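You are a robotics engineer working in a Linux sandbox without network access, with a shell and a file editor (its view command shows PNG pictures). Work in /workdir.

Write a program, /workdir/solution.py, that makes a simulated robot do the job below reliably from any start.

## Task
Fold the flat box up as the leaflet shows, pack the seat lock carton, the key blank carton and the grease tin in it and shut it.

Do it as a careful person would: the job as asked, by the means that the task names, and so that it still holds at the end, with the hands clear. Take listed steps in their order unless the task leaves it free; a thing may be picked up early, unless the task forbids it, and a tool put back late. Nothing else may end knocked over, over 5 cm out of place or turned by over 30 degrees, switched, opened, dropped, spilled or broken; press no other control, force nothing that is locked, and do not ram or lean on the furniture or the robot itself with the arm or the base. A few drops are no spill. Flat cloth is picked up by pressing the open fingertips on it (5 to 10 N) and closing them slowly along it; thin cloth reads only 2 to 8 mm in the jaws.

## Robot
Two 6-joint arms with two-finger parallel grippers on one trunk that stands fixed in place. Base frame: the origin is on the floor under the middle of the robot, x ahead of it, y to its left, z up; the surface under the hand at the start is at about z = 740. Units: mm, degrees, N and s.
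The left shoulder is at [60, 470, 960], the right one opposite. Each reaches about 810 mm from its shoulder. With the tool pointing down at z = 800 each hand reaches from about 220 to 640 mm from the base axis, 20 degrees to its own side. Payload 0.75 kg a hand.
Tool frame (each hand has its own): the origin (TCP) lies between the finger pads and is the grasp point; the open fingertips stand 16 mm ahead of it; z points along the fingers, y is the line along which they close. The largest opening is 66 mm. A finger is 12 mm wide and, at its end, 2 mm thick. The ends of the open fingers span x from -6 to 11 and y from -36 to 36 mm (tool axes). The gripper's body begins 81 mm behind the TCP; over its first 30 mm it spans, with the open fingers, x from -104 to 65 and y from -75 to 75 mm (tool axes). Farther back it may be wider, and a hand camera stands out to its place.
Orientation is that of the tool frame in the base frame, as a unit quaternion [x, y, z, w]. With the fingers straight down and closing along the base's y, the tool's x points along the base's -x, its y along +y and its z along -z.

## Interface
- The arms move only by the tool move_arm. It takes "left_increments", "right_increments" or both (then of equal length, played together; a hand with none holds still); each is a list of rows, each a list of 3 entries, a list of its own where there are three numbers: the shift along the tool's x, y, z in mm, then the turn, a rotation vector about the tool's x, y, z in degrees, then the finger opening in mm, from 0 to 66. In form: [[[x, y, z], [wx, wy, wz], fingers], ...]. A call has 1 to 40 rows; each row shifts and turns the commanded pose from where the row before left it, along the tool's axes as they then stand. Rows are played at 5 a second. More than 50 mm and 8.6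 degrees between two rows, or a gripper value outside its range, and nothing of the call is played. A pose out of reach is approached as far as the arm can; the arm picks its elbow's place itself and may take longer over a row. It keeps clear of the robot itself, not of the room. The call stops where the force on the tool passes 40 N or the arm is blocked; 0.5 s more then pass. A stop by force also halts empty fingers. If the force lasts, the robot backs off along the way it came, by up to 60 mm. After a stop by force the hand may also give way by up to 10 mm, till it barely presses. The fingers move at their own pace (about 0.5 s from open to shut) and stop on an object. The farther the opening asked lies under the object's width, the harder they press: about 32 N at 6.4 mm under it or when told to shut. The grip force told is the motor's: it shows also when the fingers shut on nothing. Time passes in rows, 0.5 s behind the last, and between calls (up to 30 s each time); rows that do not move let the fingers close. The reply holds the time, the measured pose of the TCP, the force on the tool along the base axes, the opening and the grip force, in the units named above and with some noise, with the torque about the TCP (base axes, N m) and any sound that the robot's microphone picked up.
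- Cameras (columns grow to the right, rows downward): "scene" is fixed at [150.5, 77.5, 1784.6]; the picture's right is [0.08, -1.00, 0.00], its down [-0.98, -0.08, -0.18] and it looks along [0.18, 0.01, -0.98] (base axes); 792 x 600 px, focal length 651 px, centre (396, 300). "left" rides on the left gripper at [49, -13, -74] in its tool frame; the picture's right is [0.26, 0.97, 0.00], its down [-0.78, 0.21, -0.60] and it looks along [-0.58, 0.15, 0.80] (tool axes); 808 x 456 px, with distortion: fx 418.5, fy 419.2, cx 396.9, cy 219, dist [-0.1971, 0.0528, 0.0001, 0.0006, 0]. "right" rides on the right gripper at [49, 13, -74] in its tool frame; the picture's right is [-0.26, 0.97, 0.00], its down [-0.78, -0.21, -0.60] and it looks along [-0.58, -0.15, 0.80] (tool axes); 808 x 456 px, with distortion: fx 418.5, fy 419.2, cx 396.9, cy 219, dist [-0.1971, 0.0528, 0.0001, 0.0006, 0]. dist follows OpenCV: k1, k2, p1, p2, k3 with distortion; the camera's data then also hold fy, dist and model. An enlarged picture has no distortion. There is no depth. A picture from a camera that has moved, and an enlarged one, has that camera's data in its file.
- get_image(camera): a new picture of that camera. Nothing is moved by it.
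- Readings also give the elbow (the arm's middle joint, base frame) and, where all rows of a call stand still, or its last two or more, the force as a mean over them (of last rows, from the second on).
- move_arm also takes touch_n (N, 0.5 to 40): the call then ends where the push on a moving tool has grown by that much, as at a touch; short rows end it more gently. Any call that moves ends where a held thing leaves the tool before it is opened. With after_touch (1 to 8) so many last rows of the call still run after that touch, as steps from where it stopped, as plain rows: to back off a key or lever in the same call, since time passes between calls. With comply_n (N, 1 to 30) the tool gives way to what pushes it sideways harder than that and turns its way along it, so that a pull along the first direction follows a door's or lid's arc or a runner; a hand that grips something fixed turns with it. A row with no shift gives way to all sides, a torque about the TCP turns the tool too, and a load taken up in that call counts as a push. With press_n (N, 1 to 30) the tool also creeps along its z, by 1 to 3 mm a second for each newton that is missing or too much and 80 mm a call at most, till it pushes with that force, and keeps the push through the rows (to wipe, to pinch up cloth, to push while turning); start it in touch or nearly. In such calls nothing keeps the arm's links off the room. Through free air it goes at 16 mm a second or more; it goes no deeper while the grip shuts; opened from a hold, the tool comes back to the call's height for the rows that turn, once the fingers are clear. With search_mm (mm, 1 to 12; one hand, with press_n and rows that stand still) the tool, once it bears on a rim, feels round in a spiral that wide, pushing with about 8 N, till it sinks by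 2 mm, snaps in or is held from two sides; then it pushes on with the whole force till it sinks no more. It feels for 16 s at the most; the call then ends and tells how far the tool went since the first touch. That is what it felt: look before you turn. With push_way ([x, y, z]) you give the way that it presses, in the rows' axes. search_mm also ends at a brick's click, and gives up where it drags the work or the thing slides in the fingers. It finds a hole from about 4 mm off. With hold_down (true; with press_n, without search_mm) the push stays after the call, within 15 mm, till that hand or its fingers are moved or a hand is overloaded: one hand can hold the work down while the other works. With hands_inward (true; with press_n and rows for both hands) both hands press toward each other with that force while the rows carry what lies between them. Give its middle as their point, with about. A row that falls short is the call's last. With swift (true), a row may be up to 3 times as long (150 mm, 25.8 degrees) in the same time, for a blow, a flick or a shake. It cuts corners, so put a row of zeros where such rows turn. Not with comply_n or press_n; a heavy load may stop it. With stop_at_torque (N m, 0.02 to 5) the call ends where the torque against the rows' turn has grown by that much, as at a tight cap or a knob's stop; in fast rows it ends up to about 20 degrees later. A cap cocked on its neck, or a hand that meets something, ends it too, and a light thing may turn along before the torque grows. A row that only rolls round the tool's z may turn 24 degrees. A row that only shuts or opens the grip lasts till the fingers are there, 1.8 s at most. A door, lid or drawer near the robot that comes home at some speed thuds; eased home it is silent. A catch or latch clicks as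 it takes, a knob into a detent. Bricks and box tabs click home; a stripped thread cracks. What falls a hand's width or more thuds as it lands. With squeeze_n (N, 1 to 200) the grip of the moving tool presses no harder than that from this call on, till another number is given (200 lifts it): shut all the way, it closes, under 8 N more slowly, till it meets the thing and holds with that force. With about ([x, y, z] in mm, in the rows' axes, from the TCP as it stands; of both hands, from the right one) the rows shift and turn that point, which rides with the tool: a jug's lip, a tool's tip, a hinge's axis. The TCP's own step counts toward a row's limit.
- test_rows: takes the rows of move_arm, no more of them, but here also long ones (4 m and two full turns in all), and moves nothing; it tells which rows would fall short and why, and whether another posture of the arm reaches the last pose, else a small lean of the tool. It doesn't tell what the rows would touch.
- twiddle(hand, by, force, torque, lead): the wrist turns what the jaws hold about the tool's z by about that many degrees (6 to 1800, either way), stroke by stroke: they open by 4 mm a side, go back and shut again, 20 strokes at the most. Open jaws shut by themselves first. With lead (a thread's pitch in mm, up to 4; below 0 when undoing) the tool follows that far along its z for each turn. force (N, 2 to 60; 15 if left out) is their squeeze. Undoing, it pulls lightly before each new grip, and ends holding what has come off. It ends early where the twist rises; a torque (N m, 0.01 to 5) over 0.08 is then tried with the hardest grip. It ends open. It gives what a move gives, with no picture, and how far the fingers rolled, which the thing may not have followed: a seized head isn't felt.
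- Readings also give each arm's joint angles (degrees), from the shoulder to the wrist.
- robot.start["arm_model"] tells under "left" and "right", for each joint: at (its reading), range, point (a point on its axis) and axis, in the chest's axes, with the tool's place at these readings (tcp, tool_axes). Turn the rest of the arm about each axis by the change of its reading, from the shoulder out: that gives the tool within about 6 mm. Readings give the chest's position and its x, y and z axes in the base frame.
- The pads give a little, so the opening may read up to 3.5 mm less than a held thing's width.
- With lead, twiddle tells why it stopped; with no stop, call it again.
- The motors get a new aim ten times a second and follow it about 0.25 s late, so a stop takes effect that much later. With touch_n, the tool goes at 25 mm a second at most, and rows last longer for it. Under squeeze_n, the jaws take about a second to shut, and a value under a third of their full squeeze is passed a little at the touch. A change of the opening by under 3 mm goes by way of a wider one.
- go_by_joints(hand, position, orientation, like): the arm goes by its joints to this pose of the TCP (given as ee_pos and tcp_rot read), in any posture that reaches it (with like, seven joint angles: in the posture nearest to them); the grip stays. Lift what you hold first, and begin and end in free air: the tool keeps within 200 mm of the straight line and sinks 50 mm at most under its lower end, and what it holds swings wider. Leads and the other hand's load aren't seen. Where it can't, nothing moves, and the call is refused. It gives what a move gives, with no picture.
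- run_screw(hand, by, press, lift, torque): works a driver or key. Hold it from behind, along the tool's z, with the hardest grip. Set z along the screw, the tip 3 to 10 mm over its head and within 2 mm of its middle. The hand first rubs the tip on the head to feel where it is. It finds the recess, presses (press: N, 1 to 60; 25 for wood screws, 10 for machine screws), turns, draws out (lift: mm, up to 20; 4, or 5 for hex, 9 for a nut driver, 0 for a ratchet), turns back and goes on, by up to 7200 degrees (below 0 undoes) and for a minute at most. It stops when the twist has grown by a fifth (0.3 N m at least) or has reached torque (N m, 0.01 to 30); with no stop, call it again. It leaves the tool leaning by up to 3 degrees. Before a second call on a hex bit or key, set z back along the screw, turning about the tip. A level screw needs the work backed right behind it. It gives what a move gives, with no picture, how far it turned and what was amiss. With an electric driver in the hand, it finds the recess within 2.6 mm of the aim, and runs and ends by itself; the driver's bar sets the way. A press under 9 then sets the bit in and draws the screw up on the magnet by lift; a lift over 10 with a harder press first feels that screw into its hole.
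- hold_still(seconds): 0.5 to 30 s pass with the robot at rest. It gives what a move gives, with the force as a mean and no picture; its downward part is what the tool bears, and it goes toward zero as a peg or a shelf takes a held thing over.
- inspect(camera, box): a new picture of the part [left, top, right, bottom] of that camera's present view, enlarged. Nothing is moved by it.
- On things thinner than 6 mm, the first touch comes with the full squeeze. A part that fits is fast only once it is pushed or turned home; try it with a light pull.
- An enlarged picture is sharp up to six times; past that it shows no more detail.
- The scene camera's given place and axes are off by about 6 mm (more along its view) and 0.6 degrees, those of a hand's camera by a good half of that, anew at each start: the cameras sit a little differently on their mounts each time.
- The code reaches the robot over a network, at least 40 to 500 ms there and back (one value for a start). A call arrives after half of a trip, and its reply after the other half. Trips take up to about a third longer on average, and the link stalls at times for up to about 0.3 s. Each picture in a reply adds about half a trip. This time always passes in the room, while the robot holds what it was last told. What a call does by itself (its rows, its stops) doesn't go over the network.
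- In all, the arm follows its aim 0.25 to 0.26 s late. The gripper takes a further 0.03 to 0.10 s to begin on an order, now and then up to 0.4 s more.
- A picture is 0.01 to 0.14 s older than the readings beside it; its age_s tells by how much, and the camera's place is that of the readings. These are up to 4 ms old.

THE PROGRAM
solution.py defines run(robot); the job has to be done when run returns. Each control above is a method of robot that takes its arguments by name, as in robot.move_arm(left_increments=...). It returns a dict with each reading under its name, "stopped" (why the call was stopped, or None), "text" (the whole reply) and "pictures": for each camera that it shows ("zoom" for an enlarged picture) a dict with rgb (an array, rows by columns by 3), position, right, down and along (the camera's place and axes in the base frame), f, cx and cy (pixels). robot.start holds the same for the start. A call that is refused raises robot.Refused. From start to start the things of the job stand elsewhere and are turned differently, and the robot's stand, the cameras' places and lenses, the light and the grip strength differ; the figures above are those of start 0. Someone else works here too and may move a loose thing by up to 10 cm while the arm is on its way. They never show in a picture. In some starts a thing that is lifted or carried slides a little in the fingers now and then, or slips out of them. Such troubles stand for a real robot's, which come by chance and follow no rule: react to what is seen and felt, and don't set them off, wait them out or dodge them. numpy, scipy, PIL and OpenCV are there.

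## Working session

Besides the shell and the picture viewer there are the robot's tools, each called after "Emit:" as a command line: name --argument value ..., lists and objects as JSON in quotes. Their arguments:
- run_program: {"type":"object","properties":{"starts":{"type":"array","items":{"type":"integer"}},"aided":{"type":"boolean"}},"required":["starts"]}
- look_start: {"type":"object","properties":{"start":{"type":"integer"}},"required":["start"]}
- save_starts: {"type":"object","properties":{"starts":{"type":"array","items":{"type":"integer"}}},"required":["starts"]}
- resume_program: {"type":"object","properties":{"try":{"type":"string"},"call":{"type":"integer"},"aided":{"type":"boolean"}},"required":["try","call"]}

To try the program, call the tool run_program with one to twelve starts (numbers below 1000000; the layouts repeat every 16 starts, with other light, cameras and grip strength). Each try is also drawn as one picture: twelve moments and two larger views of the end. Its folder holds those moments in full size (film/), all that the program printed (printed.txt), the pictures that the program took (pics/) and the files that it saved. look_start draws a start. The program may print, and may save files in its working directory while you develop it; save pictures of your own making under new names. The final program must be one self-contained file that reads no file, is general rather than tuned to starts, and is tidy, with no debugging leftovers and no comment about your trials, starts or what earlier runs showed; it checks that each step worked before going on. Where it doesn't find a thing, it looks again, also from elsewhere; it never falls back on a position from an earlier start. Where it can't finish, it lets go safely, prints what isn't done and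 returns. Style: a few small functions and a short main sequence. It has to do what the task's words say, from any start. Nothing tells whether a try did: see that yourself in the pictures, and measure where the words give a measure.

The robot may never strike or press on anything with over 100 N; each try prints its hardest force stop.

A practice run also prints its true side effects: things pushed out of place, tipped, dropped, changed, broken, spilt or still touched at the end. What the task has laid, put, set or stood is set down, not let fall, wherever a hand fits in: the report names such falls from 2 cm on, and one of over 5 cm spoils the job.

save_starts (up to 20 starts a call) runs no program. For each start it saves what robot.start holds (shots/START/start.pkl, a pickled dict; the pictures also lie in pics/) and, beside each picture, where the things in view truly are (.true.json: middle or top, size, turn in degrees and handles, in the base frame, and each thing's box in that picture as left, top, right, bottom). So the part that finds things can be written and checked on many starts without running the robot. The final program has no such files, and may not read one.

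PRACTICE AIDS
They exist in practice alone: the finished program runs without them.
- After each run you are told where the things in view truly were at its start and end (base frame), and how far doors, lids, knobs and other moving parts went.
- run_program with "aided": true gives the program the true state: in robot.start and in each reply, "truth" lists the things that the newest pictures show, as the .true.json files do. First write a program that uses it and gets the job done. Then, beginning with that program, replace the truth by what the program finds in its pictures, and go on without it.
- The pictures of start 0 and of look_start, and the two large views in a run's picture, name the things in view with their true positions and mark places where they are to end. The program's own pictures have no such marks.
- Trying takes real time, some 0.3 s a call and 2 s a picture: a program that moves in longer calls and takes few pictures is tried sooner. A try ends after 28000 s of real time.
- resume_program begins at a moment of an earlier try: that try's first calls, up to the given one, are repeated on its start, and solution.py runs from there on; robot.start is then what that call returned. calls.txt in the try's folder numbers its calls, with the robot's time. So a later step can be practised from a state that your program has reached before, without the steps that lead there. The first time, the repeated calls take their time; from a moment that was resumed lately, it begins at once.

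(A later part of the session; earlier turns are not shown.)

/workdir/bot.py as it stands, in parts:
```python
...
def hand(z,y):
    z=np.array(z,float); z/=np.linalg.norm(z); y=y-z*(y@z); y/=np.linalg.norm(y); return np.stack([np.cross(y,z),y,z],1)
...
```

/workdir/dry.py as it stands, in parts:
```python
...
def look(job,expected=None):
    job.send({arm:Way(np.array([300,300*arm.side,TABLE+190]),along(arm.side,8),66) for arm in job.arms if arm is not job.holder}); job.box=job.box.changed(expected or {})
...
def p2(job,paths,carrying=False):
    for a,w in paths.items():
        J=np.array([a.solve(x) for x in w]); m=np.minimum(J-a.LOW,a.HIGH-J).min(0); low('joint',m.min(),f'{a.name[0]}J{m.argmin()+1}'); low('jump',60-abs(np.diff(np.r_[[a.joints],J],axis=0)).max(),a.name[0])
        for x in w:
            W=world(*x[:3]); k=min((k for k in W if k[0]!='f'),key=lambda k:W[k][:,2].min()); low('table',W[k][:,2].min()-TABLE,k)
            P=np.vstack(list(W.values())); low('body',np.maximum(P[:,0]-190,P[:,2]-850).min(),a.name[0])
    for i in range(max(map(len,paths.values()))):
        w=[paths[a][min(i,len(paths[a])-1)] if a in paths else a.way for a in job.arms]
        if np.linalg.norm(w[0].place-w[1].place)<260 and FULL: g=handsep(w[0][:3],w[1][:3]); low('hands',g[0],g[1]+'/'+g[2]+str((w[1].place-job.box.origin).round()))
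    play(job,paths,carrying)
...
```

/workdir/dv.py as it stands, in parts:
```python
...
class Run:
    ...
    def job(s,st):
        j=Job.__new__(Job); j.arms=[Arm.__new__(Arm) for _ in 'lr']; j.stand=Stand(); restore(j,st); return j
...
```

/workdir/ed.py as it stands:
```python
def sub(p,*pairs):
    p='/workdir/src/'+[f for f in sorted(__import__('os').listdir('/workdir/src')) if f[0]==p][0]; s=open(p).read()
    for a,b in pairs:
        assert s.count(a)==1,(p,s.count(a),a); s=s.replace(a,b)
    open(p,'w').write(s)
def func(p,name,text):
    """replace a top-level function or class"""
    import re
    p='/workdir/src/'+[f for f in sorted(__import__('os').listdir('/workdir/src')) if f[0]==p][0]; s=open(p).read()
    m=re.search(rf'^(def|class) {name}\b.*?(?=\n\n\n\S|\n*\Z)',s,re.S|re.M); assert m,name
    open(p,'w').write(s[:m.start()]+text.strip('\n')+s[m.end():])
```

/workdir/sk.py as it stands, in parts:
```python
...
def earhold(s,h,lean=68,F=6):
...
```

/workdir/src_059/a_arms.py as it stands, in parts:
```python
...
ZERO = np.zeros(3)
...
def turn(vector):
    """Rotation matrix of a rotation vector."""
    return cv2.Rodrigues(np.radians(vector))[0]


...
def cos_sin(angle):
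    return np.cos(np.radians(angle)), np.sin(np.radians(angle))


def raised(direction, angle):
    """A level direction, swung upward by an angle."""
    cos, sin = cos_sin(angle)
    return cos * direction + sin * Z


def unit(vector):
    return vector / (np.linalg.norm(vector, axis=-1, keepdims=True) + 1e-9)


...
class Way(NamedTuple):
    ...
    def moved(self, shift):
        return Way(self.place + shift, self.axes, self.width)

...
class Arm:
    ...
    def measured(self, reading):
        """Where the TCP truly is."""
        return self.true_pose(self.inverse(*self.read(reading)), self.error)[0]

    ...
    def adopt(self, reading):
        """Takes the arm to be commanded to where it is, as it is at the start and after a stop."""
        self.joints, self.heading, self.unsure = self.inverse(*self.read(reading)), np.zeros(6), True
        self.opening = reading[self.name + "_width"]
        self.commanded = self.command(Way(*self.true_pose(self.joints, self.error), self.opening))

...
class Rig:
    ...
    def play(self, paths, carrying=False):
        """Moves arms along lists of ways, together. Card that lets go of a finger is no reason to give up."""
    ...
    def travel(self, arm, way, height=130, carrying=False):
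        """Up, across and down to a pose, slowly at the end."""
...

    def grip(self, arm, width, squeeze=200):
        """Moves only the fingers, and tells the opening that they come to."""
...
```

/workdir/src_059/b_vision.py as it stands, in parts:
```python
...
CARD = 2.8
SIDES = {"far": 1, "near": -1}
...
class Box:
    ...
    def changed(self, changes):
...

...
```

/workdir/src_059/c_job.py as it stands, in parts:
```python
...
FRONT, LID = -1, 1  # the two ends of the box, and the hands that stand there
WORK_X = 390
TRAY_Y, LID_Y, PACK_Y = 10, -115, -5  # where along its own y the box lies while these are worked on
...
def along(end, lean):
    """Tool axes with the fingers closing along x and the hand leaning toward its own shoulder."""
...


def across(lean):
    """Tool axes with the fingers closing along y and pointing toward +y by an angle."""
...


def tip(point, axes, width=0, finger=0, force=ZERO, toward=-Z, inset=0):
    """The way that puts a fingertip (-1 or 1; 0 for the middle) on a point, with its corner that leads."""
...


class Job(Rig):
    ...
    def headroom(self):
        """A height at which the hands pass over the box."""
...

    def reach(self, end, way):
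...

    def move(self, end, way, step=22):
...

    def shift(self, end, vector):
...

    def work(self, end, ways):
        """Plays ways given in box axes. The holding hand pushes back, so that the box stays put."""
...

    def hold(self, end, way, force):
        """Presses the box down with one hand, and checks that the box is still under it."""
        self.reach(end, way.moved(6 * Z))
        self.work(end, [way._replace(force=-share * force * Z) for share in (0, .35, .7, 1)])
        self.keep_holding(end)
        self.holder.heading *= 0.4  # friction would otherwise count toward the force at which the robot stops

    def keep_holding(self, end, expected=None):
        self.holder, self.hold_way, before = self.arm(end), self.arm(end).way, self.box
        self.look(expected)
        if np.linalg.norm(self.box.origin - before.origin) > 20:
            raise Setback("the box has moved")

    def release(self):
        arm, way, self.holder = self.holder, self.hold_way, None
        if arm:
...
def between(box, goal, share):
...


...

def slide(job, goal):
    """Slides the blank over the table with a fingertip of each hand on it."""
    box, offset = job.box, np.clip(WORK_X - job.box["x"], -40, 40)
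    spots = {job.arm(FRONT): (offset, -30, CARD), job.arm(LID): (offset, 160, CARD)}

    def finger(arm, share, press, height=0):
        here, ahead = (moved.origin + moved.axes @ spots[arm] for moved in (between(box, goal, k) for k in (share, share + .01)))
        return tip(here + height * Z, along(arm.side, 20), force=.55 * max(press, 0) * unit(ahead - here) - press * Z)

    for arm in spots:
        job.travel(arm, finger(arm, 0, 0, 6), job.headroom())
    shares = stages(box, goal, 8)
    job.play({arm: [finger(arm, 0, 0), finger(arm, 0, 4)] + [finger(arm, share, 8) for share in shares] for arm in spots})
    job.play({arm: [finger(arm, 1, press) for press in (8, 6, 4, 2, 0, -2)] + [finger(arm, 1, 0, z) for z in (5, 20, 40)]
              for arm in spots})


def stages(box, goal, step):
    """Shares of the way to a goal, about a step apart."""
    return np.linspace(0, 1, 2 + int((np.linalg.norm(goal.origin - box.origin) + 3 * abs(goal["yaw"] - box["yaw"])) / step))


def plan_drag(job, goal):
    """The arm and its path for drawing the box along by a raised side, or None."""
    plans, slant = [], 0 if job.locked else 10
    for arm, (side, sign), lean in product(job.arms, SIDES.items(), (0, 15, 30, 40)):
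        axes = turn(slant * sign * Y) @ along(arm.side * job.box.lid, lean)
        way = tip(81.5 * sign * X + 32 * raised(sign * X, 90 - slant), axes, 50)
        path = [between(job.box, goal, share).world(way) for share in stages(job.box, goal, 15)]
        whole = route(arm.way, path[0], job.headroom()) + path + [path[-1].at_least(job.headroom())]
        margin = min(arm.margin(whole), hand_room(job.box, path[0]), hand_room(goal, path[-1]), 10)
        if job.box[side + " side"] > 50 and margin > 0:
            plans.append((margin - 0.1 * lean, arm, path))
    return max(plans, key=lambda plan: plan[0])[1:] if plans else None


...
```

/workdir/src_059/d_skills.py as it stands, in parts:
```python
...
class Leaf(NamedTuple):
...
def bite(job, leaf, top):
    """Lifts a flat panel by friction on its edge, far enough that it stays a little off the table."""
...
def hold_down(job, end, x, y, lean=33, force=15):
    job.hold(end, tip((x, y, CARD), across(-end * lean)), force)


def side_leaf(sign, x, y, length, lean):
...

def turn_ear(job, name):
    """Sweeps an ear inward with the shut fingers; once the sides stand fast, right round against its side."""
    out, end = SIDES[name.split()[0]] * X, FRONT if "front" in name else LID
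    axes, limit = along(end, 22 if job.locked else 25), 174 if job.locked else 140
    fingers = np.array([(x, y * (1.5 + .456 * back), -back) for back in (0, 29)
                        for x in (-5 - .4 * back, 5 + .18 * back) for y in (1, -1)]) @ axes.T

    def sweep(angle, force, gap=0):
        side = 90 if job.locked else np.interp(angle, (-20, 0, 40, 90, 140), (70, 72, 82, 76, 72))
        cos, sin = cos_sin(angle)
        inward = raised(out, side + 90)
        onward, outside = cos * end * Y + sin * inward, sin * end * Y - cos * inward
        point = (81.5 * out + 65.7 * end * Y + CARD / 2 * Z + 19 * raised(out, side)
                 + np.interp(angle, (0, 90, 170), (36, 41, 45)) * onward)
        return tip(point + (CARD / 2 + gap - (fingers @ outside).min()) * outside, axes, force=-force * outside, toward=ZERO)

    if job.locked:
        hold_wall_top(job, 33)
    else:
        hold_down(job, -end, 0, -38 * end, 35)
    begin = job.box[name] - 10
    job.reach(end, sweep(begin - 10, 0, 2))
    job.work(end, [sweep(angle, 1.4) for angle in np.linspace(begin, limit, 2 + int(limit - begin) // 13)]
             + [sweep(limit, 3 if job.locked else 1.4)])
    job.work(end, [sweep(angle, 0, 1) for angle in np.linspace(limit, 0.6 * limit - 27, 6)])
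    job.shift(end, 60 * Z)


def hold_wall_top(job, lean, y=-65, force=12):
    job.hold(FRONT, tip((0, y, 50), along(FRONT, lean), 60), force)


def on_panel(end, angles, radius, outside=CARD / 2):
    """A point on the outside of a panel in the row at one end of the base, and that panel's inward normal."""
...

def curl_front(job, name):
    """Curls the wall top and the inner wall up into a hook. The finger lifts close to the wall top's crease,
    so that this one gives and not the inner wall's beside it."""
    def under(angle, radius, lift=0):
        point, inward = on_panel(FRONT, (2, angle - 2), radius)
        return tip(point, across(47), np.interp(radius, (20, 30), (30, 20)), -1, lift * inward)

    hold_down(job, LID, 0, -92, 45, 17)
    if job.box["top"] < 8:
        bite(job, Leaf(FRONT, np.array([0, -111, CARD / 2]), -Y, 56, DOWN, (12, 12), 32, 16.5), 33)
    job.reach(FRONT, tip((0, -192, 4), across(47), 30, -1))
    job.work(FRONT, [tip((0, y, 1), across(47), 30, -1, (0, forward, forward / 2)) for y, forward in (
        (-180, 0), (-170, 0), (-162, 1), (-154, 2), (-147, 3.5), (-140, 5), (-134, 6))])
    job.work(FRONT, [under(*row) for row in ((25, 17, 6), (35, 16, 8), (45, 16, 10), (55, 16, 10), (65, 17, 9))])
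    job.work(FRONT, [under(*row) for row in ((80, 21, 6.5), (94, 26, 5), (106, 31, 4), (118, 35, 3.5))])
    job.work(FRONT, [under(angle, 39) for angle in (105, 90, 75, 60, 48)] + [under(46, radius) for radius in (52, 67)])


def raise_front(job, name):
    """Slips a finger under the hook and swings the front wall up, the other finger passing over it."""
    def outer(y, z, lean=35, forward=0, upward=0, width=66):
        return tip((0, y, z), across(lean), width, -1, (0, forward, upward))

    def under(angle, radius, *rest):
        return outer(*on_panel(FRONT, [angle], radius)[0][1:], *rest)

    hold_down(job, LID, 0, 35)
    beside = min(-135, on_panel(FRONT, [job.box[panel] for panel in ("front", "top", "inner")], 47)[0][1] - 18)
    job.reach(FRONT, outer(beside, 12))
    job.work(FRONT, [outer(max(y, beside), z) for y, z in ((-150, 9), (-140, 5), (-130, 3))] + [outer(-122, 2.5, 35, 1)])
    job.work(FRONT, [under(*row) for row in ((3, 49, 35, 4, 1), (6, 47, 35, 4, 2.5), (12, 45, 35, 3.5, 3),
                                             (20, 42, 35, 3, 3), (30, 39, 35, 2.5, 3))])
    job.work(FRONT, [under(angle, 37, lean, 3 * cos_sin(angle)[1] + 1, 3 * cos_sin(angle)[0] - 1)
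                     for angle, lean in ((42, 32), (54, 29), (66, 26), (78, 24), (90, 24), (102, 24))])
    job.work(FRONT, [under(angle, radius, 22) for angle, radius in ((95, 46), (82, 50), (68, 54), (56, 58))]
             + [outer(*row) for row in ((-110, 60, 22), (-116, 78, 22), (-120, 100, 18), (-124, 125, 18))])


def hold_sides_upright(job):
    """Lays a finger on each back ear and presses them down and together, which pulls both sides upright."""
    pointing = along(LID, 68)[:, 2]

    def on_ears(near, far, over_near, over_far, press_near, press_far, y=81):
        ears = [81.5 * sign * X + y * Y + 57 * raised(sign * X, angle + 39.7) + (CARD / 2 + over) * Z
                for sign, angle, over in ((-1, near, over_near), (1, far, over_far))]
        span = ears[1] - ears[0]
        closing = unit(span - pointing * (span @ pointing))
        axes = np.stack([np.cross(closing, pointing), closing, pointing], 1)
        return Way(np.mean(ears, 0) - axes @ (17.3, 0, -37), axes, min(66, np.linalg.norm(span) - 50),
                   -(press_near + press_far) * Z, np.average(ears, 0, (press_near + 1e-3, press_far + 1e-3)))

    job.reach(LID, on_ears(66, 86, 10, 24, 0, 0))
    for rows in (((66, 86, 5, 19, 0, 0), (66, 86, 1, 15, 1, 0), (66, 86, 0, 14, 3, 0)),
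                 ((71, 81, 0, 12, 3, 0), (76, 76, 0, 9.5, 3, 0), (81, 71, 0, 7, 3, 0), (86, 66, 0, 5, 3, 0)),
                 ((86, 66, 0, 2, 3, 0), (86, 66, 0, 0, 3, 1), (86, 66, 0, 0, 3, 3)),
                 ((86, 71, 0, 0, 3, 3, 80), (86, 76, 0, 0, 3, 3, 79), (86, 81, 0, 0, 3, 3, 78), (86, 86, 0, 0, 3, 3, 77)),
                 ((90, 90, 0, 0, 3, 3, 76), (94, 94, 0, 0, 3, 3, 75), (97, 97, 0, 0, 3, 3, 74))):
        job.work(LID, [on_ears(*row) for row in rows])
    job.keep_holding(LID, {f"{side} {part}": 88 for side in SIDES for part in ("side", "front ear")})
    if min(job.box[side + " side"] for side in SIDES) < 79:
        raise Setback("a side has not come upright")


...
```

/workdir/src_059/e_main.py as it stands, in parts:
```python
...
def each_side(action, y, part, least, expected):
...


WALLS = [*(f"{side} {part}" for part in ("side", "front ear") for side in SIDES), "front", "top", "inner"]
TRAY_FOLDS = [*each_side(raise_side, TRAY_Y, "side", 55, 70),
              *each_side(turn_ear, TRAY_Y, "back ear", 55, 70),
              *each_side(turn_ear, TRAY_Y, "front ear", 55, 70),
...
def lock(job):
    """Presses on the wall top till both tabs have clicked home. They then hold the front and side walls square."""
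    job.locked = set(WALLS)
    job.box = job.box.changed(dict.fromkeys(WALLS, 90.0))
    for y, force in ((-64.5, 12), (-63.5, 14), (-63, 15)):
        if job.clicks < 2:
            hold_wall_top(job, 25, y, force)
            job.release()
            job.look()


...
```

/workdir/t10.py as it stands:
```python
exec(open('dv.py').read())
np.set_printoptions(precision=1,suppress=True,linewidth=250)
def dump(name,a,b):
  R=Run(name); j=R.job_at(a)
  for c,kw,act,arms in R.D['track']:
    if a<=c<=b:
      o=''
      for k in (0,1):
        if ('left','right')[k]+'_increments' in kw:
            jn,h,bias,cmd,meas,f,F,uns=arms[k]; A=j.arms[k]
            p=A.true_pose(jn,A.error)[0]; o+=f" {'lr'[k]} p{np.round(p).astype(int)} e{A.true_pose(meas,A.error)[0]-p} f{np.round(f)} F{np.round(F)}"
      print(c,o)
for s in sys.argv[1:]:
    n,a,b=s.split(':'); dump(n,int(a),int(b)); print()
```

```bash
cd /workdir
cat > /tmp/p1.py <<'E'
from ed import *
sub('a',('self.opening = reading[self.name + "_width"]','self.opening = float(np.clip(reading[self.name + "_width"], 0, 66))'))
sub('c',('''    def hold(self, end, way, force):
        """Presses the box down with one hand, and checks that the box is still under it."""
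        self.reach(end, way.moved(6 * Z))
        self.work(end, [way._replace(force=-share * force * Z) for share in (0, .35, .7, 1)])
        self.keep_holding(end)
        self.holder.heading *= 0.4  # friction would otherwise count toward the force at which the robot stops

    def keep_holding(self, end, expected=None):
        self.holder, self.hold_way, before = self.arm(end), self.arm(end).way, self.box
        self.look(expected)
''','''    def hold(self, end, way, force):
        """Presses the box down with one hand."""
        self.reach(end, way.moved(6 * Z))
        self.work(end, [way._replace(force=-share * force * Z) for share in (0, .35, .7, 1)])
        self.keep_holding(end)
        self.holder.heading *= 0.4  # friction would otherwise count toward the force at which the robot stops

    def keep_holding(self, end):
        self.holder, self.hold_way = self.arm(end), self.arm(end).way

    def confirm(self, expected=None):
        """Checks that the box is still under the holding hand."""
        before = self.box
        self.look(expected)
'''))
func('c','slide','''
def slide(job, goal):
    """Slides the blank over the table with a fingertip of each hand on it."""
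    box, offset = job.box, np.clip(WORK_X - job.box["x"], -40, 40)
    spots = {job.arm(FRONT): (offset, -30, CARD), job.arm(LID): (offset, 160, CARD)}

    def finger(arm, share, press, friction=0.0, shift=ZERO):
        here, ahead = (at.origin + at.axes @ spots[arm] for at in (between(box, goal, k) for k in (share, share + .01)))
        return tip(here + shift, along(arm.side, 20), force=press * (friction * unit(ahead - here) - Z))

    def misses():
        return {arm: (arm.measured(job.reading) - finger(arm, 1, 0).place) * [1, 1, 0] for arm in spots}

    for arm in spots:
        job.travel(arm, finger(arm, 0, 0, shift=6 * Z), job.headroom())
    job.play({arm: [finger(arm, 0, 0), finger(arm, 0, 4)] + [finger(arm, k, 8, .55) for k in stages(box, goal, 8)]
              for arm in spots})
    beyond = dict.fromkeys(spots, ZERO)
    for _ in range(4):
        beyond = {arm: np.clip(beyond[arm] - miss, -30, 30) for arm, miss in misses().items()}
        job.play({arm: [finger(arm, 1, 8, .55, beyond[arm])] * 2 for arm in spots})
    job.play({arm: [finger(arm, 1, press, shift=miss + height * Z) for press, height in (
        (8, 0), (8, 0), (5, 0), (2, 0), (-2, 0), (0, 5), (0, 20), (0, 40))] for arm, miss in misses().items()})
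''')
sub('c',('''def plan_drag(job, goal):
    """The arm and its path for drawing the box along by a raised side, or None."""
    plans, slant = [], 0 if job.locked else 10
    for arm, (side, sign), lean in product(job.arms, SIDES.items(), (0, 15, 30, 40)):
        axes = turn(slant * sign * Y) @ along(arm.side * job.box.lid, lean)
        way = tip(81.5 * sign * X + 32 * raised(sign * X, 90 - slant), axes, 50)
''','''def round_side(sign, end, lean, slant):
    """The open fingers round a raised side."""
    return tip(81.5 * sign * X + 32 * raised(sign * X, 90 - slant), turn(slant * sign * Y) @ along(end, lean), 50)


def plan_drag(job, goal):
    """The arm and its path for drawing the box along by a raised side, or None."""
    plans = []
    for arm, (side, sign), lean in product(job.arms, SIDES.items(), (0, 15, 30, 40)):
        way = round_side(sign, arm.side * job.box.lid, lean, 0 if job.locked else 10)
'''))
sub('d',('''    job.hold(end, tip((x, y, CARD), across(-end * lean)), force)
''','''    job.hold(end, tip((x, y, CARD), across(-end * lean)), force)
    job.confirm()
'''),('''    job.hold(FRONT, tip((0, y, 50), along(FRONT, lean), 60), force)
''','''    job.hold(FRONT, tip((0, y, 50), along(FRONT, lean), 60), force)
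    job.confirm()
'''))
func('d','turn_ear','''
def turn_ear(job, name):
    """Sweeps an ear inward with the shut fingers, low down, so that its side does not give way."""
    out, end = SIDES[name.split()[0]] * X, FRONT if "front" in name else LID
    axes = along(end, 22 if job.locked else 25)
    limit, radius = (174, 19) if job.locked else (166 if end == LID else 140, 13)
    fingers = np.array([(x, y * (1.5 + .456 * back), -back) for back in (0, 48 - radius)
                        for x in (-5 - .4 * back, 5 + .18 * back) for y in (1, -1)]) @ axes.T

    def sweep(angle, force, gap=0):
        side = 90 if job.locked else np.interp(angle, (-20, 0, 40, 90, 140, 166), (70, 72, 82, 76, 69, 63))
        cos, sin = cos_sin(angle)
        inward = raised(out, side + 90)
        onward, outside = cos * end * Y + sin * inward, sin * end * Y - cos * inward
        point = (81.5 * out + 65.7 * end * Y + CARD / 2 * Z + radius * raised(out, side)
                 + np.interp(angle, (0, 90, 170), (36, 41, 45)) * onward)
        point = point + (CARD / 2 + gap - (fingers @ outside).min()) * outside
        return tip(point, axes, force=-force * outside, toward=ZERO)

    if job.locked:
        hold_wall_top(job, 33)
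    else:
        hold_down(job, -end, 0, -38 * end, 35)
    begin = job.box[name] - 10
    job.reach(end, sweep(begin - 10, 0, 2))
    job.work(end, [sweep(angle, 1.4) for angle in np.linspace(begin, limit, 2 + int(limit - begin) // 13)]
             + [sweep(limit, 3 if job.locked else 1.4)])
    job.work(end, [sweep(angle, 0, 1) for angle in np.linspace(limit, 0.6 * limit - 27, 6)])
    job.shift(end, 60 * Z)
''')
func('d','curl_front','''
def curl_front(job, name):
    """Curls the wall top and the inner wall up into a hook. The finger has to lift from underneath, or the wrong
    one of their two creases would give, so the other hand first raises the blank by a side to let it in."""
    def on_table(y, force=0):
        return tip((0, y, 1), across(47), 45, -1, (0, force, 0))

    def under(angle, radius, lift=0):
        point, inward = on_panel(FRONT, (2, angle - 2), radius)
        return tip(point, across(47), np.interp(angle, (30, 100), (45, 22)), -1, lift * inward)

    side = round_side(-1, LID, 30, 10)
    job.reach(FRONT, on_table(-185).moved(2 * Z))
    job.reach(LID, side)
    job.grip(job.arm(LID), 0, squeeze=12)
    job.move(LID, side._replace(width=0).moved(30 * Z), 8)
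    job.work(FRONT, [on_table(y) for y in (-175, -167, -159, -152)])
    job.move(LID, side._replace(width=0), 8)
    job.grip(job.arm(LID), 40)
    job.shift(LID, 45 * Z)
    job.hold(LID, tip((0, -92, CARD), across(-45)), 15)
    job.work(FRONT, [under(*row) for row in ((6, 37, 2.5), (14, 38, 4), (22, 39, 5), (32, 40, 5), (44, 41, 4))])
    job.work(FRONT, [under(angle, 41, 3) for angle in (58, 72, 86, 100, 112, 122)])
    job.work(FRONT, [under(angle, 42) for angle in (108, 92, 76, 60, 48)] + [under(46, radius) for radius in (54, 67)])
''')
sub('d',('press_near, press_far, y=81):','press_near, press_far, y=70):'),
('''    job.reach(LID, on_ears(66, 86, 10, 24, 0, 0))
    for rows in (((66, 86, 5, 19, 0, 0), (66, 86, 1, 15, 1, 0), (66, 86, 0, 14, 3, 0)),
                 ((71, 81, 0, 12, 3, 0), (76, 76, 0, 9.5, 3, 0), (81, 71, 0, 7, 3, 0), (86, 66, 0, 5, 3, 0)),
                 ((86, 66, 0, 2, 3, 0), (86, 66, 0, 0, 3, 1), (86, 66, 0, 0, 3, 3)),
                 ((86, 71, 0, 0, 3, 3, 80), (86, 76, 0, 0, 3, 3, 79), (86, 81, 0, 0, 3, 3, 78), (86, 86, 0, 0, 3, 3, 77)),
                 ((90, 90, 0, 0, 3, 3, 76), (94, 94, 0, 0, 3, 3, 75), (97, 97, 0, 0, 3, 3, 74))):
        job.work(LID, [on_ears(*row) for row in rows])
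    job.keep_holding(LID, {f"{side} {part}": 88 for side in SIDES for part in ("side", "front ear")})
''','''    job.reach(LID, on_ears(66, 86, 10, 28, 0, 0))
    for rows in (((66, 86, 5, 24, 0, 0), (66, 86, 1, 21, 1, 0), (66, 86, 0, 20, 3, 0)),
                 ((71, 81, 0, 18, 3, 0), (76, 76, 0, 15, 3, 0), (81, 71, 0, 13, 3, 0), (86, 65, 0, 11, 3, 0)),
                 ((86, 65, 0, 6, 3, 0), (86, 65, 0, 2, 3, 0), (86, 65, 0, 0, 3, 1), (86, 65, 0, 0, 3, 3)),
                 [(86, far, 0, 0, 3, 3, 69) for far in (71, 76, 81, 86)],
                 [(angle, angle, 0, 0, 3, 3, 68) for angle in (90, 94, 97)]):
        job.work(LID, [on_ears(*row) for row in rows])
    job.keep_holding(LID)
    job.confirm({f"{side} {part}": 88 for side in SIDES for part in ("side", "front ear")})
'''))
sub('e',('*each_side(raise_side, TRAY_Y, "side", 55, 70)','*each_side(raise_side, TRAY_Y, "side", 66, 70)'),
('''              *each_side(turn_ear, TRAY_Y, "back ear", 55, 70),''','''              *each_side(turn_ear, TRAY_Y, "back ear", 75, 86),'''),
('''job.box.changed(dict.fromkeys(WALLS, 90.0))''','''job.box.changed(dict.fromkeys(WALLS, 90.0) | {ear: min(job.box[ear], 75.0) for ear in BACK_EARS})'''),
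('''TRAY_FOLDS = [''','''BACK_EARS = [f"{side} back ear" for side in SIDES]
TRAY_FOLDS = ['''))
E
PYTHONPATH=. python3 /tmp/p1.py; python3 --version; time python3 dry.py turn_ear curl_front lock_front
```

```text
Python 3.13.15
turn_ear far back ear      joint 7 lJ2; jump 47 l; table 37 rail; body 76 l; hands 10 d405/d405[  0. -67.  68.];
turn_ear near back ear     joint 6 lJ5; jump 51 l; table 37 rail; body -26 l; hands 10 d405/d405[  0. -67.  68.];
turn_ear far front ear     joint 2 rJ3; jump 43 r; table 37 rail; body 65 l; hands 32 rail/d405[ 57. -40.  41.];
turn_ear near front ear    joint 7 rJ5; jump 52 r; table 37 rail; body -26 r; hands 34 rail/d405[-57. -40.  41.];
curl_front top             joint 4 lJ5; jump 54 r; table 16 rail; body 7 l; hands 4 f-1/f1[   3. -100.   58.];
lock_front front           joint 9 rJ2; jump 47 l; table 10 cam; body 76 l; hands 25 f1/rail[  3. -56.  20.];
real	0m6.149s
user	0m6.111s
sys	0m0.101s
```

```bash
cd /workdir; sed -i "s/.min(),a.name\[0\])\$/.min(),a.name[0]+str(x.place.round())+str(P[np.maximum(P[:,0]-190,P[:,2]-850).argmin()].round()))/" dry.py; grep -n "body" dry.py | cut -c1-250; PYTHONPATH=. python3 - <<'E'
from ed import *
sub('d',("(58, 72, 86, 100, 112, 122)","(58, 72, 86, 99, 110, 119)"))
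sub('e',('"side", 66, 70','"side", 65, 70'))
E
python3 dry.py turn_ear curl_front
```

```text
23:            P=np.vstack(list(W.values())); low('body',np.maximum(P[:,0]-190,P[:,2]-850).min(),a.name[0]+str(x.place.round())+str(P[np.maximum(P[:,0]-190,P[:,2]-850).argmin()].round()))
turn_ear far back ear      joint 7 lJ2; jump 47 l; table 37 rail; body 76 l[300. 300. 930.][266. 296. 914.]; hands 10 d405/d405[  0. -67.  68.];
turn_ear near back ear     joint 6 lJ5; jump 51 l; table 37 rail; body -26 l[243.  75. 759.][164. 121. 820.]; hands 10 d405/d405[  0. -67.  68.];
turn_ear far front ear     joint 2 rJ3; jump 43 r; table 37 rail; body 65 l[322.  84. 854.][242. 130. 915.]; hands 32 rail/d405[ 57. -40.  41.];
turn_ear near front ear    joint 7 rJ5; jump 52 r; table 37 rail; body -26 r[243. -85. 759.][ 164. -131.  820.]; hands 34 rail/d405[-57. -40.  41.];
curl_front top             joint 4 lJ5; jump 54 r; table 16 rail; body 7 l[290. -12. 789.][196.  53. 857.]; hands 6 f-1/f1[   3. -102.   59.];
lock_front front           joint 20 lJ2; jump 52 l; table 92 rail; body 76 l[300. 300. 930.][266. 296. 914.]; hands -42 rail/d405[  0. -64.  68.];
```

```bash
cd /workdir; cat > /tmp/p2.py <<'E'
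from ed import *
func('d','turn_ear','''
def turn_ear(job, name):
    """Sweeps an ear inward with the shut fingers. They push low down, so that the ear's side does not give way."""
    out, end = SIDES[name.split()[0]] * X, FRONT if "front" in name else LID
    axes, limit = along(end, 22 if job.locked else 25), 174 if job.locked else 166 if end == LID else 140

    def sweep(angle, force, gap=0):
        side = 90 if job.locked else np.interp(angle, (-20, 0, 40, 90, 140, 166), (70, 72, 82, 76, 69, 63))
        radius = 19 if job.locked else np.interp(angle, (60, 140), (19, 13))
        cos, sin = cos_sin(angle)
        inward = raised(out, side + 90)
        onward, outside = cos * end * Y + sin * inward, sin * end * Y - cos * inward
        fingers = np.array([(x, y * (1.5 + .456 * back), -back) for back in (0, 48 - radius)
                            for x in (-5 - .4 * back, 5 + .18 * back) for y in (1, -1)]) @ axes.T
        point = (81.5 * out + 65.7 * end * Y + CARD / 2 * Z + radius * raised(out, side)
                 + np.interp(angle, (0, 90, 170), (36, 41, 45)) * onward)
        point = point + (CARD / 2 + gap - (fingers @ outside).min()) * outside
        return tip(point, axes, force=-force * outside, toward=ZERO)

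    if job.locked:
        hold_wall_top(job, 33)
    else:
        hold_down(job, -end, 0, -38 * end, 35)
    begin = job.box[name] - 10
    job.reach(end, sweep(begin - 6, 0, 2))
    job.work(end, [sweep(angle, 1.4) for angle in np.linspace(begin, limit, 2 + int(limit - begin) // 13)]
             + [sweep(limit, 3 if job.locked else 1.4)])
    job.work(end, [sweep(angle, 0, 1) for angle in np.linspace(limit, 0.6 * limit - 27, 6)])
    job.shift(end, 60 * Z)
''')
E
PYTHONPATH=. python3 /tmp/p2.py; python3 dry.py turn_ear | head -4; grep -n "" runs/059_start3/calls.txt | sed -n '180,184p' | cut -c1-100
./build dev peek=turn_ear,curl_front,lock_front stop=turn_ear,XX resume=059_start3:182,059_start10:140; sed -i 's/^    if DEV\[.stop.\] and .*$/    if DEV["stop"] and (job.locked if DEV["stop"]==("locked",) else DEV["stop"]==(getattr(step,"action",pack).__name__,name)[:len(DEV["stop"])]): raise Unfinished("dev stop")/' src/z_dev.py; ./build dev peek=turn_ear,curl_front,lock_front stop=locked resume=059_start3:182,059_start10:140
```

```text
turn_ear far back ear      joint 10 lJ2; jump 47 l; table 37 rail; body 76 l[300. 300. 930.][266. 296. 914.]; hands 10 d405/d405[  0. -67.  68.];
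turn_ear near back ear     joint 7 lJ5; jump 51 l; table 37 rail; body -21 l[248.  80. 767.][169. 126. 829.]; hands 10 d405/d405[  0. -67.  68.];
turn_ear far front ear     joint 6 rJ2; jump 45 r; table 37 rail; body 67 l[321.  83. 856.][242. 129. 917.]; hands 32 rail/d405[ 57. -40.  41.];
turn_ear near front ear    joint 8 rJ5; jump 52 r; table 37 rail; body -21 r[248. -90. 767.][ 169. -136.  829.]; hands 34 rail/d405[-57. -40.  41.];
180:180 307.8 s inspect
181:181 308.0 s get_image
182:182 308.2 s get_image
183:183 312.8 s move_arm
184:184 314.8 s move_arm
resume 059_start3 (182, 'bring') 308.2
resume 059_start10 (140, 'bring') 271.2
resume 059_start3 (182, 'bring') 308.2
resume 059_start10 (140, 'bring') 271.2
```

Emit:
resume_program --try "059_start3" --call 182 --aided true

```text
start 3: the program ran to its end; ended at 571 s after 165 calls; force stops 4, the hardest at 40 N; side effects: none; picture: runs/060_start3/film.png
truly, at the start (base frame, mm): flat box middle [321.0, -175.0, 741.0], turned 22.0 degrees; seat lock carton middle [345.0, -441.0, 751.0], turned -65.0 degrees; flat box inside top [321.0, -173.0, 743.0], turned 22.0 degrees; key blank carton middle [498.0, -306.0, 749.0], turned -10.0 degrees; grease tin middle [380.0, 153.0, 750.0], turned -76.0 degrees; flat box right lid wing middle [340.0, 31.0, 741.0], turned to 0.0 degrees (shut 90.0, open 0.0); flat box right back ear middle [384.0, -49.0, 741.0], turned to 0.0 degrees (shut 90.0, open 0.0); flat box lid middle [253.0, -8.0, 741.0], turned to -0.0 degrees (shut 90.0, open 0.0); flat box back wall middle [286.0, -89.0, 741.0], turned to -0.0 degrees (shut 90.0, open 0.0); flat box right side middle [419.0, -135.0, 741.0], turned to -0.0 degrees (shut 90.0, open 0.0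); flat box lid flap middle [222.0, 69.0, 741.0], turned to 0.0 degrees (shut 90.0, open 0.0); flat box left lid wing middle [164.0, -41.0, 741.0], turned to 0.0 degrees (shut 90.0, open 0.0); flat box left back ear middle [189.0, -129.0, 741.0], turned to 0.0 degrees (shut 90.0, open 0.0); flat box right front ear middle [454.0, -223.0, 741.0], turned to -0.0 degrees (shut 90.0, open 0.0); flat box left side middle [224.0, -214.0, 741.0], turned to -0.0 degrees (shut 90.0, open 0.0); flat box front wall middle [356.0, -260.0, 741.0], turned to -0.0 degrees (shut 90.0, open 0.0)
truly, at the end (base frame, mm): flat box middle [387.0, 3.0, 742.0], turned 0.0 degrees; seat lock carton middle [345.0, -441.0, 751.0], turned -65.0 degrees; flat box inside top [387.0, 4.0, 743.0], turned 0.0 degrees; key blank carton middle [450.0, -379.0, 749.0], turned 0.0 degrees; grease tin middle [512.0, 308.0, 750.0], turned -76.0 degrees; flat box lid flap middle [388.0, 266.0, 742.0], turned to 0.4 degrees (shut 90.0, open 0.0); flat box left lid wing middle [293.0, 186.0, 742.0], turned to 0.5 degrees (shut 90.0, open 0.0); flat box lid middle [387.0, 183.0, 742.0], turned to 0.1 degrees (shut 90.0, open 0.0); flat box inner wall middle [386.0, -144.0, 743.0], turned to 0.3 degrees (shut 90.0, open 0.0); flat box wall top middle [386.0, -117.0, 742.0], turned to 0.4 degrees (shut 90.0, open 0.0); flat box left front ear middle [323.0, -71.0, 773.0], turned to 72.8 degrees (shut 90.0, open 0.0); flat box left back ear middle [323.0, 69.0, 772.0], turned to 89.2 degrees (shut 90.0, open 0.0); flat box right lid wing middle [482.0, 185.0, 742.0], turned to 0.7 degrees (shut 90.0, open 0.0); flat box front wall middle [386.0, -90.0, 742.0], turned to 1.1 degrees (shut 90.0, open 0.0);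 flat box back wall middle [387.0, 95.0, 742.0], turned to -0.0 degrees (shut 90.0, open 0.0); flat box right front ear middle [452.0, -72.0, 774.0], turned to 73.3 degrees (shut 90.0, open 0.0)
truly, parts that move: flat box right lid wing turns from 90 (shut) to 0 (open) degrees: 0 at the start, 0 to 0.7 on the way, 0.7 at the end; flat box right back ear turns from 90 (shut) to 0 (open) degrees: 0 at the start, -1.4 to 168.8 on the way, 87.4 at the end; flat box lid turns from 90 (shut) to 0 (open) degrees: -0 at the start, -0.1 to 0.2 on the way, 0.1 at the end; flat box back wall turns from 90 (shut) to 0 (open) degrees: -0 at the start, -0.7 to 0.2 on the way, -0 at the end; flat box right side turns from 90 (shut) to 0 (open) degrees: -0 at the start, -0 to 135.1 on the way, 66.3 at the end; flat box lid flap turns from 90 (shut) to 0 (open) degrees: 0 at the start, 0 to 0.4 on the way, 0.4 at the end; flat box left lid wing turns from 90 (shut) to 0 (open) degrees: 0 at the start, 0 to 0.5 on the way, 0.5 at the end; flat box left back ear turns from 90 (shut) to 0 (open) degrees: 0 at the start, -10 to 170.7 on the way, 89.2 at the end
286 Folding the top: stopped in row 4 (right hand): the force on the tool passed its limit at 40 N (the readings are from after the stop); the commanded pose is now the measured one
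303 Folding the top: stopped in row 4 (right hand): the force on the tool passed its limit at 40 N (the readings are from after the stop); the commanded pose is now the measured one
320 Folding the top: stopped in row 4 (right hand): the force on the tool passed its limit at 40 N (the readings are from after the stop); the commanded pose is now the measured one
337 Folding the top: stopped in row 4 (right hand): the force on the tool passed its limit at 40 N (the readings are from after the stop); the commanded pose is now the measured one
347 Not done (the top does not stay folded): the box is not folded, the seat lock carton is not packed, the key blank carton is not packed, the grease tin is not packed, the lid is not shut
BRIEF 347 cpu9 570.8 FS=-1/71 FBE=88/89 NBE=89/89 FFE=-1/74 NFE=73/73 SETBACK@286 SETBACK@303 SETBACK@320 SETBACK@337 SETBACK@347 | (387,3,-0.3) err(2.1,-2.8,0.2) FFE73 NFE73 NBE89
```

```bash
cd /workdir; grep -v -e bring -e room runs/060_start3/log.txt | sed -E 's/err\([^)]*\)//; s/; the commanded pose.*//' | cut -c1-170 | head -48; python3 t10.py 060_start3:276:287
```

```text
cal 182 no truth
scene [ 2.2  0.9 -6.7  0.3 -0.8 -0.2]
left [ 0.5  0.2  0.  -1.4 -0.9  3.4 -1.8 -1.8  0.8 -0.2 -0.1  0.  -0.3  2.8  3.6  0.   0.2  0.1]
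right [ 0.8  0.3 -0.6 -3.   0.1 -4.1 -1.7  0.4 -0.8 -0.2 -0.1  0.1  1.9 -1.7 -0.3 -0.2  0.2 -0.1]
== 182 raise_side far side
  look 187 hold (394,14,-0.3)  FS64 NS72
  look 199  (394,15,-0.3)  
== 199 raise_side near side
== 199 turn_ear far back ear
      203  r e[-0.5  1.6  0.1] F[ 4.  3. 19.] w0/26 | (394,15,-0.3) FS71 NS72
  look 205 hold (394,15,-0.3)  FS71 NS72
      209  l e[ 2.2 -1.3  1.2] F[-10.   8.   4.] w0/26 r e[-0.7  1.6  0.2] F[ 6.  5. 16.] w0/25 | (394,15,-0.3) FS64 FBE169 NS72
      211  l e[ 2.9 -0.4  2.2] F[10. -8. -5.] w0/25 r e[-0.7  1.6  0.2] F[ 1.  1. 16.] w0/26 | (394,15,-0.3) FS64 FBE88 NS72
      214  r e[-0.6  2.   0.9] F[0. 0. 1.] w0/26 | (394,15,-0.3) FS64 FBE88 NS72
  look 219  (394,15,-0.3)  FBE88
== 219 turn_ear near back ear
      223  r e[ 0.7  1.1 -0.1] F[ 1. -2. 21.] w0/26 | (394,15,-0.3) FS64 FBE88 NS72
  look 225 hold (394,15,-0.3)  FS64 FBE88 NS72
      229  l e[-3.7 -2.   0.6] F[ 1. -0.  3.] w0/23 r e[0.6 1.2 0. ] F[ 4.  4. 16.] w0/26 | (394,15,-0.3) FS64 FBE88 NS64 NBE171
      231  l e[-1.1 -0.1  0.1] F[ 6. -7. -6.] w0/22 r e[0.6 1.1 0.1] F[ 4.  3. 16.] w0/26 | (394,15,-0.3) FS64 NS64 NBE90
      234  r e[0.2 1.2 0.6] F[-2. -0.  0.] w0/26 | (394,15,-0.3) FS64 FBE88 NS64 NBE89
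  look 239  (394,14,-0.3)  FBE88 NBE89
== 239 turn_ear far front ear
      243  l e[-0.5 -3.   0.8] F[-2.  5. 24.] w0/23 | (394,14,-0.4) FS64 FBE88 NS64 NBE89
  look 245 hold (394,14,-0.4)  FS64 FBE88 NS64 NBE89
      249  r e[3.5 0.1 0.4] F[-11.  -9.   3.] w0/25 l e[-0.6 -3.   1.1] F[ 7. -5. 14.] w0/22 | (394,14,-0.4) FS66 FFE143 FBE88 NS64 NBE89
      251  r e[3.4 1.8 0.3] F[2. 1. 2.] w0/26 l e[-0.6 -3.   1.1] F[ 3. -5. 14.] w0/23 | (394,14,-0.4) FS66 FFE74 FBE88 NS64 NBE89
      254  l e[ 0.3 -2.3  1.8] F[-0.  0. -1.] w0/23 | (394,14,-0.4) FS66 FFE74 FBE88 NS64 NBE89
  look 259  (394,14,-0.4)  FBE88 NBE89
== 259 turn_ear near front ear
      263  l e[-0.2 -1.4  1. ] F[-6.  5. 21.] w0/25 | (394,14,-0.4) FS66 FFE74 FBE88 NS64 NBE89
  look 265 hold (394,14,-0.4)  FS66 FFE74 FBE88 NS64 NBE89
      269  r e[-1.2  2.4  0.6] F[-6. -8.  3.] w0/26 l e[-0.2 -1.4  1. ] F[ 3. -3. 16.] w0/26 | (394,14,-0.5) FS66 FFE74 FBE88 NS67 NFE142 NBE89
      271  r e[ 3.   0.8 -1.5] F[ 8.  6. -6.] w0/26 l e[-0.3 -1.4  1. ] F[ 4. -2. 18.] w0/26 | (394,14,-0.5) FS66 FFE74 FBE88 NS67 NFE73 NBE89
      274  l e[ 0.3 -2.3  1.9] F[ 2. -0.  0.] w0/26 | (394,13,-0.3) FS66 FFE74 FBE88 NS67 NFE73 NBE89
  look 279  (394,13,-0.2)  FBE88 NFE73 NBE89
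== 279 curl_front top
  NOTE 286 stopped in row 4 (right hand): the force on the tool passed its limit at 40 N (the readings are from after the stop)
PRINT 286 Folding the top: stopped in row 4 (right hand): the force on the tool passed its limit at 40 N (the readings are from after the stop)
  look 296  (393,12,-0.2)  FBE88 NFE73 NBE89
  NOTE 303 stopped in row 4 (right hand): the force on the tool passed its limit at 40 N (the readings are from after the stop)
PRINT 303 Folding the top: stopped in row 4 (right hand): the force on the tool passed its limit at 40 N (the readings are from after the stop)
  look 313  (391,9,0.0)  FBE88 NFE73 NBE89
  NOTE 320 stopped in row 4 (right hand): the force on the tool passed its limit at 40 N (the readings are from after the stop)
PRINT 320 Folding the top: stopped in row 4 (right hand): the force on the tool passed its limit at 40 N (the readings are from after the stop)
  look 330  (389,5,0.0)  FFE73 NFE73 NBE89
  NOTE 337 stopped in row 4 (right hand): the force on the tool passed its limit at 40 N (the readings are from after the stop)
PRINT 337 Folding the top: stopped in row 4 (right hand): the force on the tool passed its limit at 40 N (the readings are from after the stop)
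276  l p[300 300 930] e[-0.7 -0.3 -1.4] f[0. 0. 0.] F[ 6. -5. -2.] r p[ 300 -300  930] e[0.1 1.6 2.5] f[0. 0. 0.] F[ 7.  3. -2.]
280  r p[ 398 -170  870] e[ 1.2 -2.3 -1.3] f[0. 0. 0.] F[-5. -2.  3.]
281  r p[ 398 -170  770] e[ 0.9 -0.4 -1.2] f[0. 0. 0.] F[-6. -4.  6.]
282  l p[306  12 870] e[-0.8 -0.4  0.7] f[0. 0. 0.] F[-4.  7.  2.]
283  l p[306  12 789] e[-1.5 -0.2 -0.8] f[0. 0. 0.] F[ 1. -1.  3.]
284  l p[306  12 789] e[ 1.7  0.8 -1.5] f[0. 0. 0.] F[0. 0. 4.]
285  l p[306  12 819] e[ 0.8  0.5 -0.2] f[0. 0. 0.] F[ 1. -1. -8.]
286  r p[ 399 -137  768] e[ 11.  -19.1   0.7] f[0. 0. 0.] F[ 5.  4. -2.]
287  l p[307  13 819] e[ 0.2  0.6 -0.2] f[0. 0. 0.] F[0. 1. 0.]
```

```bash
cd /workdir; PYTHONPATH=. python3 - <<'E'
from ed import *
sub('d',('''    def on_table(y, force=0):
        return tip((0, y, 1), across(47), 45, -1, (0, force, 0))
''','''    def low(y):
        return tip((0, y, 5), across(47), 45, -1)
'''),("on_table(-185).moved(2 * Z)","low(-185)"),("on_table(y) for","low(y) for"),(".moved(30 * Z), 8)",".moved(36 * Z), 9)"),
("job.move(LID, side._replace(width=0), 8)","job.move(LID, side._replace(width=0), 9)"),
("((6, 37, 2.5), (14, 38, 4),","((8, 37, 3), (15, 38, 4),"),
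("(-140, 5), (-130, 3))] + [outer(-122, 2.5, 35, 1)]","(-140, 6), (-130, 4.5))] + [outer(-122, 4, 35, 1)]"),
("((3, 49, 35, 4, 1), (6, 47, 35, 4, 2.5),","((4.5, 50, 35, 4, 1.5), (7, 47, 35, 4, 2.5),"))
E
./build dev peek=curl_front,raise_front,lock_front stop=locked resume=060_start3:279; tail -3 runs/060_start3/calls.txt; head -3 runs/060_start3/calls.txt
```

```text
resume 060_start3 (279, 'bring') 450.4
345 570.9 s inspect
346 571.1 s get_image
347 571.2 s get_image
1 2.7 s go_by_joints
2 6.9 s move_arm
3 7.8 s go_by_joints
```

Emit:
resume_program --try "060_start3" --call 279 --aided true

```text
start 3: the program ran to its end; ended at 599 s after 116 calls; force stops 0; side effects: none; picture: runs/061_start3/film.png
truly, at the start (base frame, mm): flat box middle [321.0, -175.0, 741.0], turned 22.0 degrees; seat lock carton middle [345.0, -441.0, 751.0], turned -65.0 degrees; flat box inside top [321.0, -173.0, 743.0], turned 22.0 degrees; key blank carton middle [498.0, -306.0, 749.0], turned -10.0 degrees; grease tin middle [380.0, 153.0, 750.0], turned -76.0 degrees; flat box right lid wing middle [340.0, 31.0, 741.0], turned to 0.0 degrees (shut 90.0, open 0.0); flat box right back ear middle [384.0, -49.0, 741.0], turned to 0.0 degrees (shut 90.0, open 0.0); flat box lid middle [253.0, -8.0, 741.0], turned to -0.0 degrees (shut 90.0, open 0.0); flat box back wall middle [286.0, -89.0, 741.0], turned to -0.0 degrees (shut 90.0, open 0.0); flat box right side middle [419.0, -135.0, 741.0], turned to -0.0 degrees (shut 90.0, open 0.0); flat box lid flap middle [222.0, 69.0, 741.0], turned to 0.0 degrees (shut 90.0, open 0.0); flat box left lid wing middle [164.0, -41.0, 741.0], turned to 0.0 degrees (shut 90.0, open 0.0); flat box left back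 ear middle [189.0, -129.0, 741.0], turned to 0.0 degrees (shut 90.0, open 0.0); flat box right front ear middle [454.0, -223.0, 741.0], turned to -0.0 degrees (shut 90.0, open 0.0); flat box left side middle [224.0, -214.0, 741.0], turned to -0.0 degrees (shut 90.0, open 0.0); flat box front wall middle [356.0, -260.0, 741.0], turned to -0.0 degrees (shut 90.0, open 0.0)
truly, at the end (base frame, mm): flat box middle [389.0, 16.0, 741.0], turned 0.0 degrees; seat lock carton middle [345.0, -441.0, 751.0], turned -65.0 degrees; flat box inside top [389.0, 17.0, 743.0], turned 0.0 degrees; key blank carton middle [450.0, -379.0, 749.0], turned 0.0 degrees; grease tin middle [512.0, 308.0, 750.0], turned -76.0 degrees; flat box lid flap middle [387.0, 279.0, 742.0], turned to 0.3 degrees (shut 90.0, open 0.0); flat box left lid wing middle [293.0, 198.0, 742.0], turned to 0.4 degrees (shut 90.0, open 0.0); flat box lid middle [387.0, 196.0, 742.0], turned to -0.3 degrees (shut 90.0, open 0.0); flat box left back ear middle [334.0, 81.0, 764.0], turned to 89.5 degrees (shut 90.0, open 0.0); flat box right lid wing middle [482.0, 199.0, 742.0], turned to 0.5 degrees (shut 90.0, open 0.0); flat box back wall middle [388.0, 108.0, 742.0], turned to 0.3 degrees (shut 90.0, open 0.0); flat box wall top middle [389.0, -51.0, 789.0], turned to 81.5 degrees (shut 90.0, open 0.0); flat box front wall middle [390.0, -54.0, 765.0], turned to 89.5 degrees (shut 90.0, open 0.0); flat box right back ear middle [443.0, 83.0, 764.0], turned to 87.9 degrees (shut 90.0, open 0.0); flat box inner wall middle [389.0, -47.0, 766.0], turned to 97.6 degrees (shut 90.0, open 0.0); flat box left side middle [308.0, 15.0, 765.0], turned to 91.4 degrees (shut 90.0, open 0.0)
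truly, parts that move: flat box right lid wing turns from 90 (shut) to 0 (open) degrees: 0 at the start, 0 to 0.6 on the way, 0.5 at the end; flat box right back ear turns from 90 (shut) to 0 (open) degrees: 0 at the start, -1.4 to 168.8 on the way, 87.9 at the end; flat box lid turns from 90 (shut) to 0 (open) degrees: -0 at the start, -0.4 to 0.1 on the way, -0.3 at the end; flat box back wall turns from 90 (shut) to 0 (open) degrees: -0 at the start, -0.3 to 1 on the way, 0.3 at the end; flat box right side turns from 90 (shut) to 0 (open) degrees: -0 at the start, -0 to 135.1 on the way, 91.3 at the end; flat box lid flap turns from 90 (shut) to 0 (open) degrees: 0 at the start, 0 to 0.3 on the way, 0.3 at the end; flat box left lid wing turns from 90 (shut) to 0 (open) degrees: 0 at the start, 0 to 0.4 on the way, 0.4 at the end; flat box left back ear turns from 90 (shut) to 0 (open) degrees: 0 at the start, -0.1 to 170.7 on the way, 89.5 at the end
395 Not done (dev stop): the seat lock carton is not packed, the key blank carton is not packed, the grease tin is not packed, the lid is not shut
BRIEF 395 cpu6 598.4 top=55/55+1 front=48/48 drag front=90/91 clicks2:82+98 SETBACK@395 | (389,16,0.3) err(2.4,-2.4,0.3) front90 top82/92 inner98/94 FBE88/102 NFE90/87 NBE90
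```

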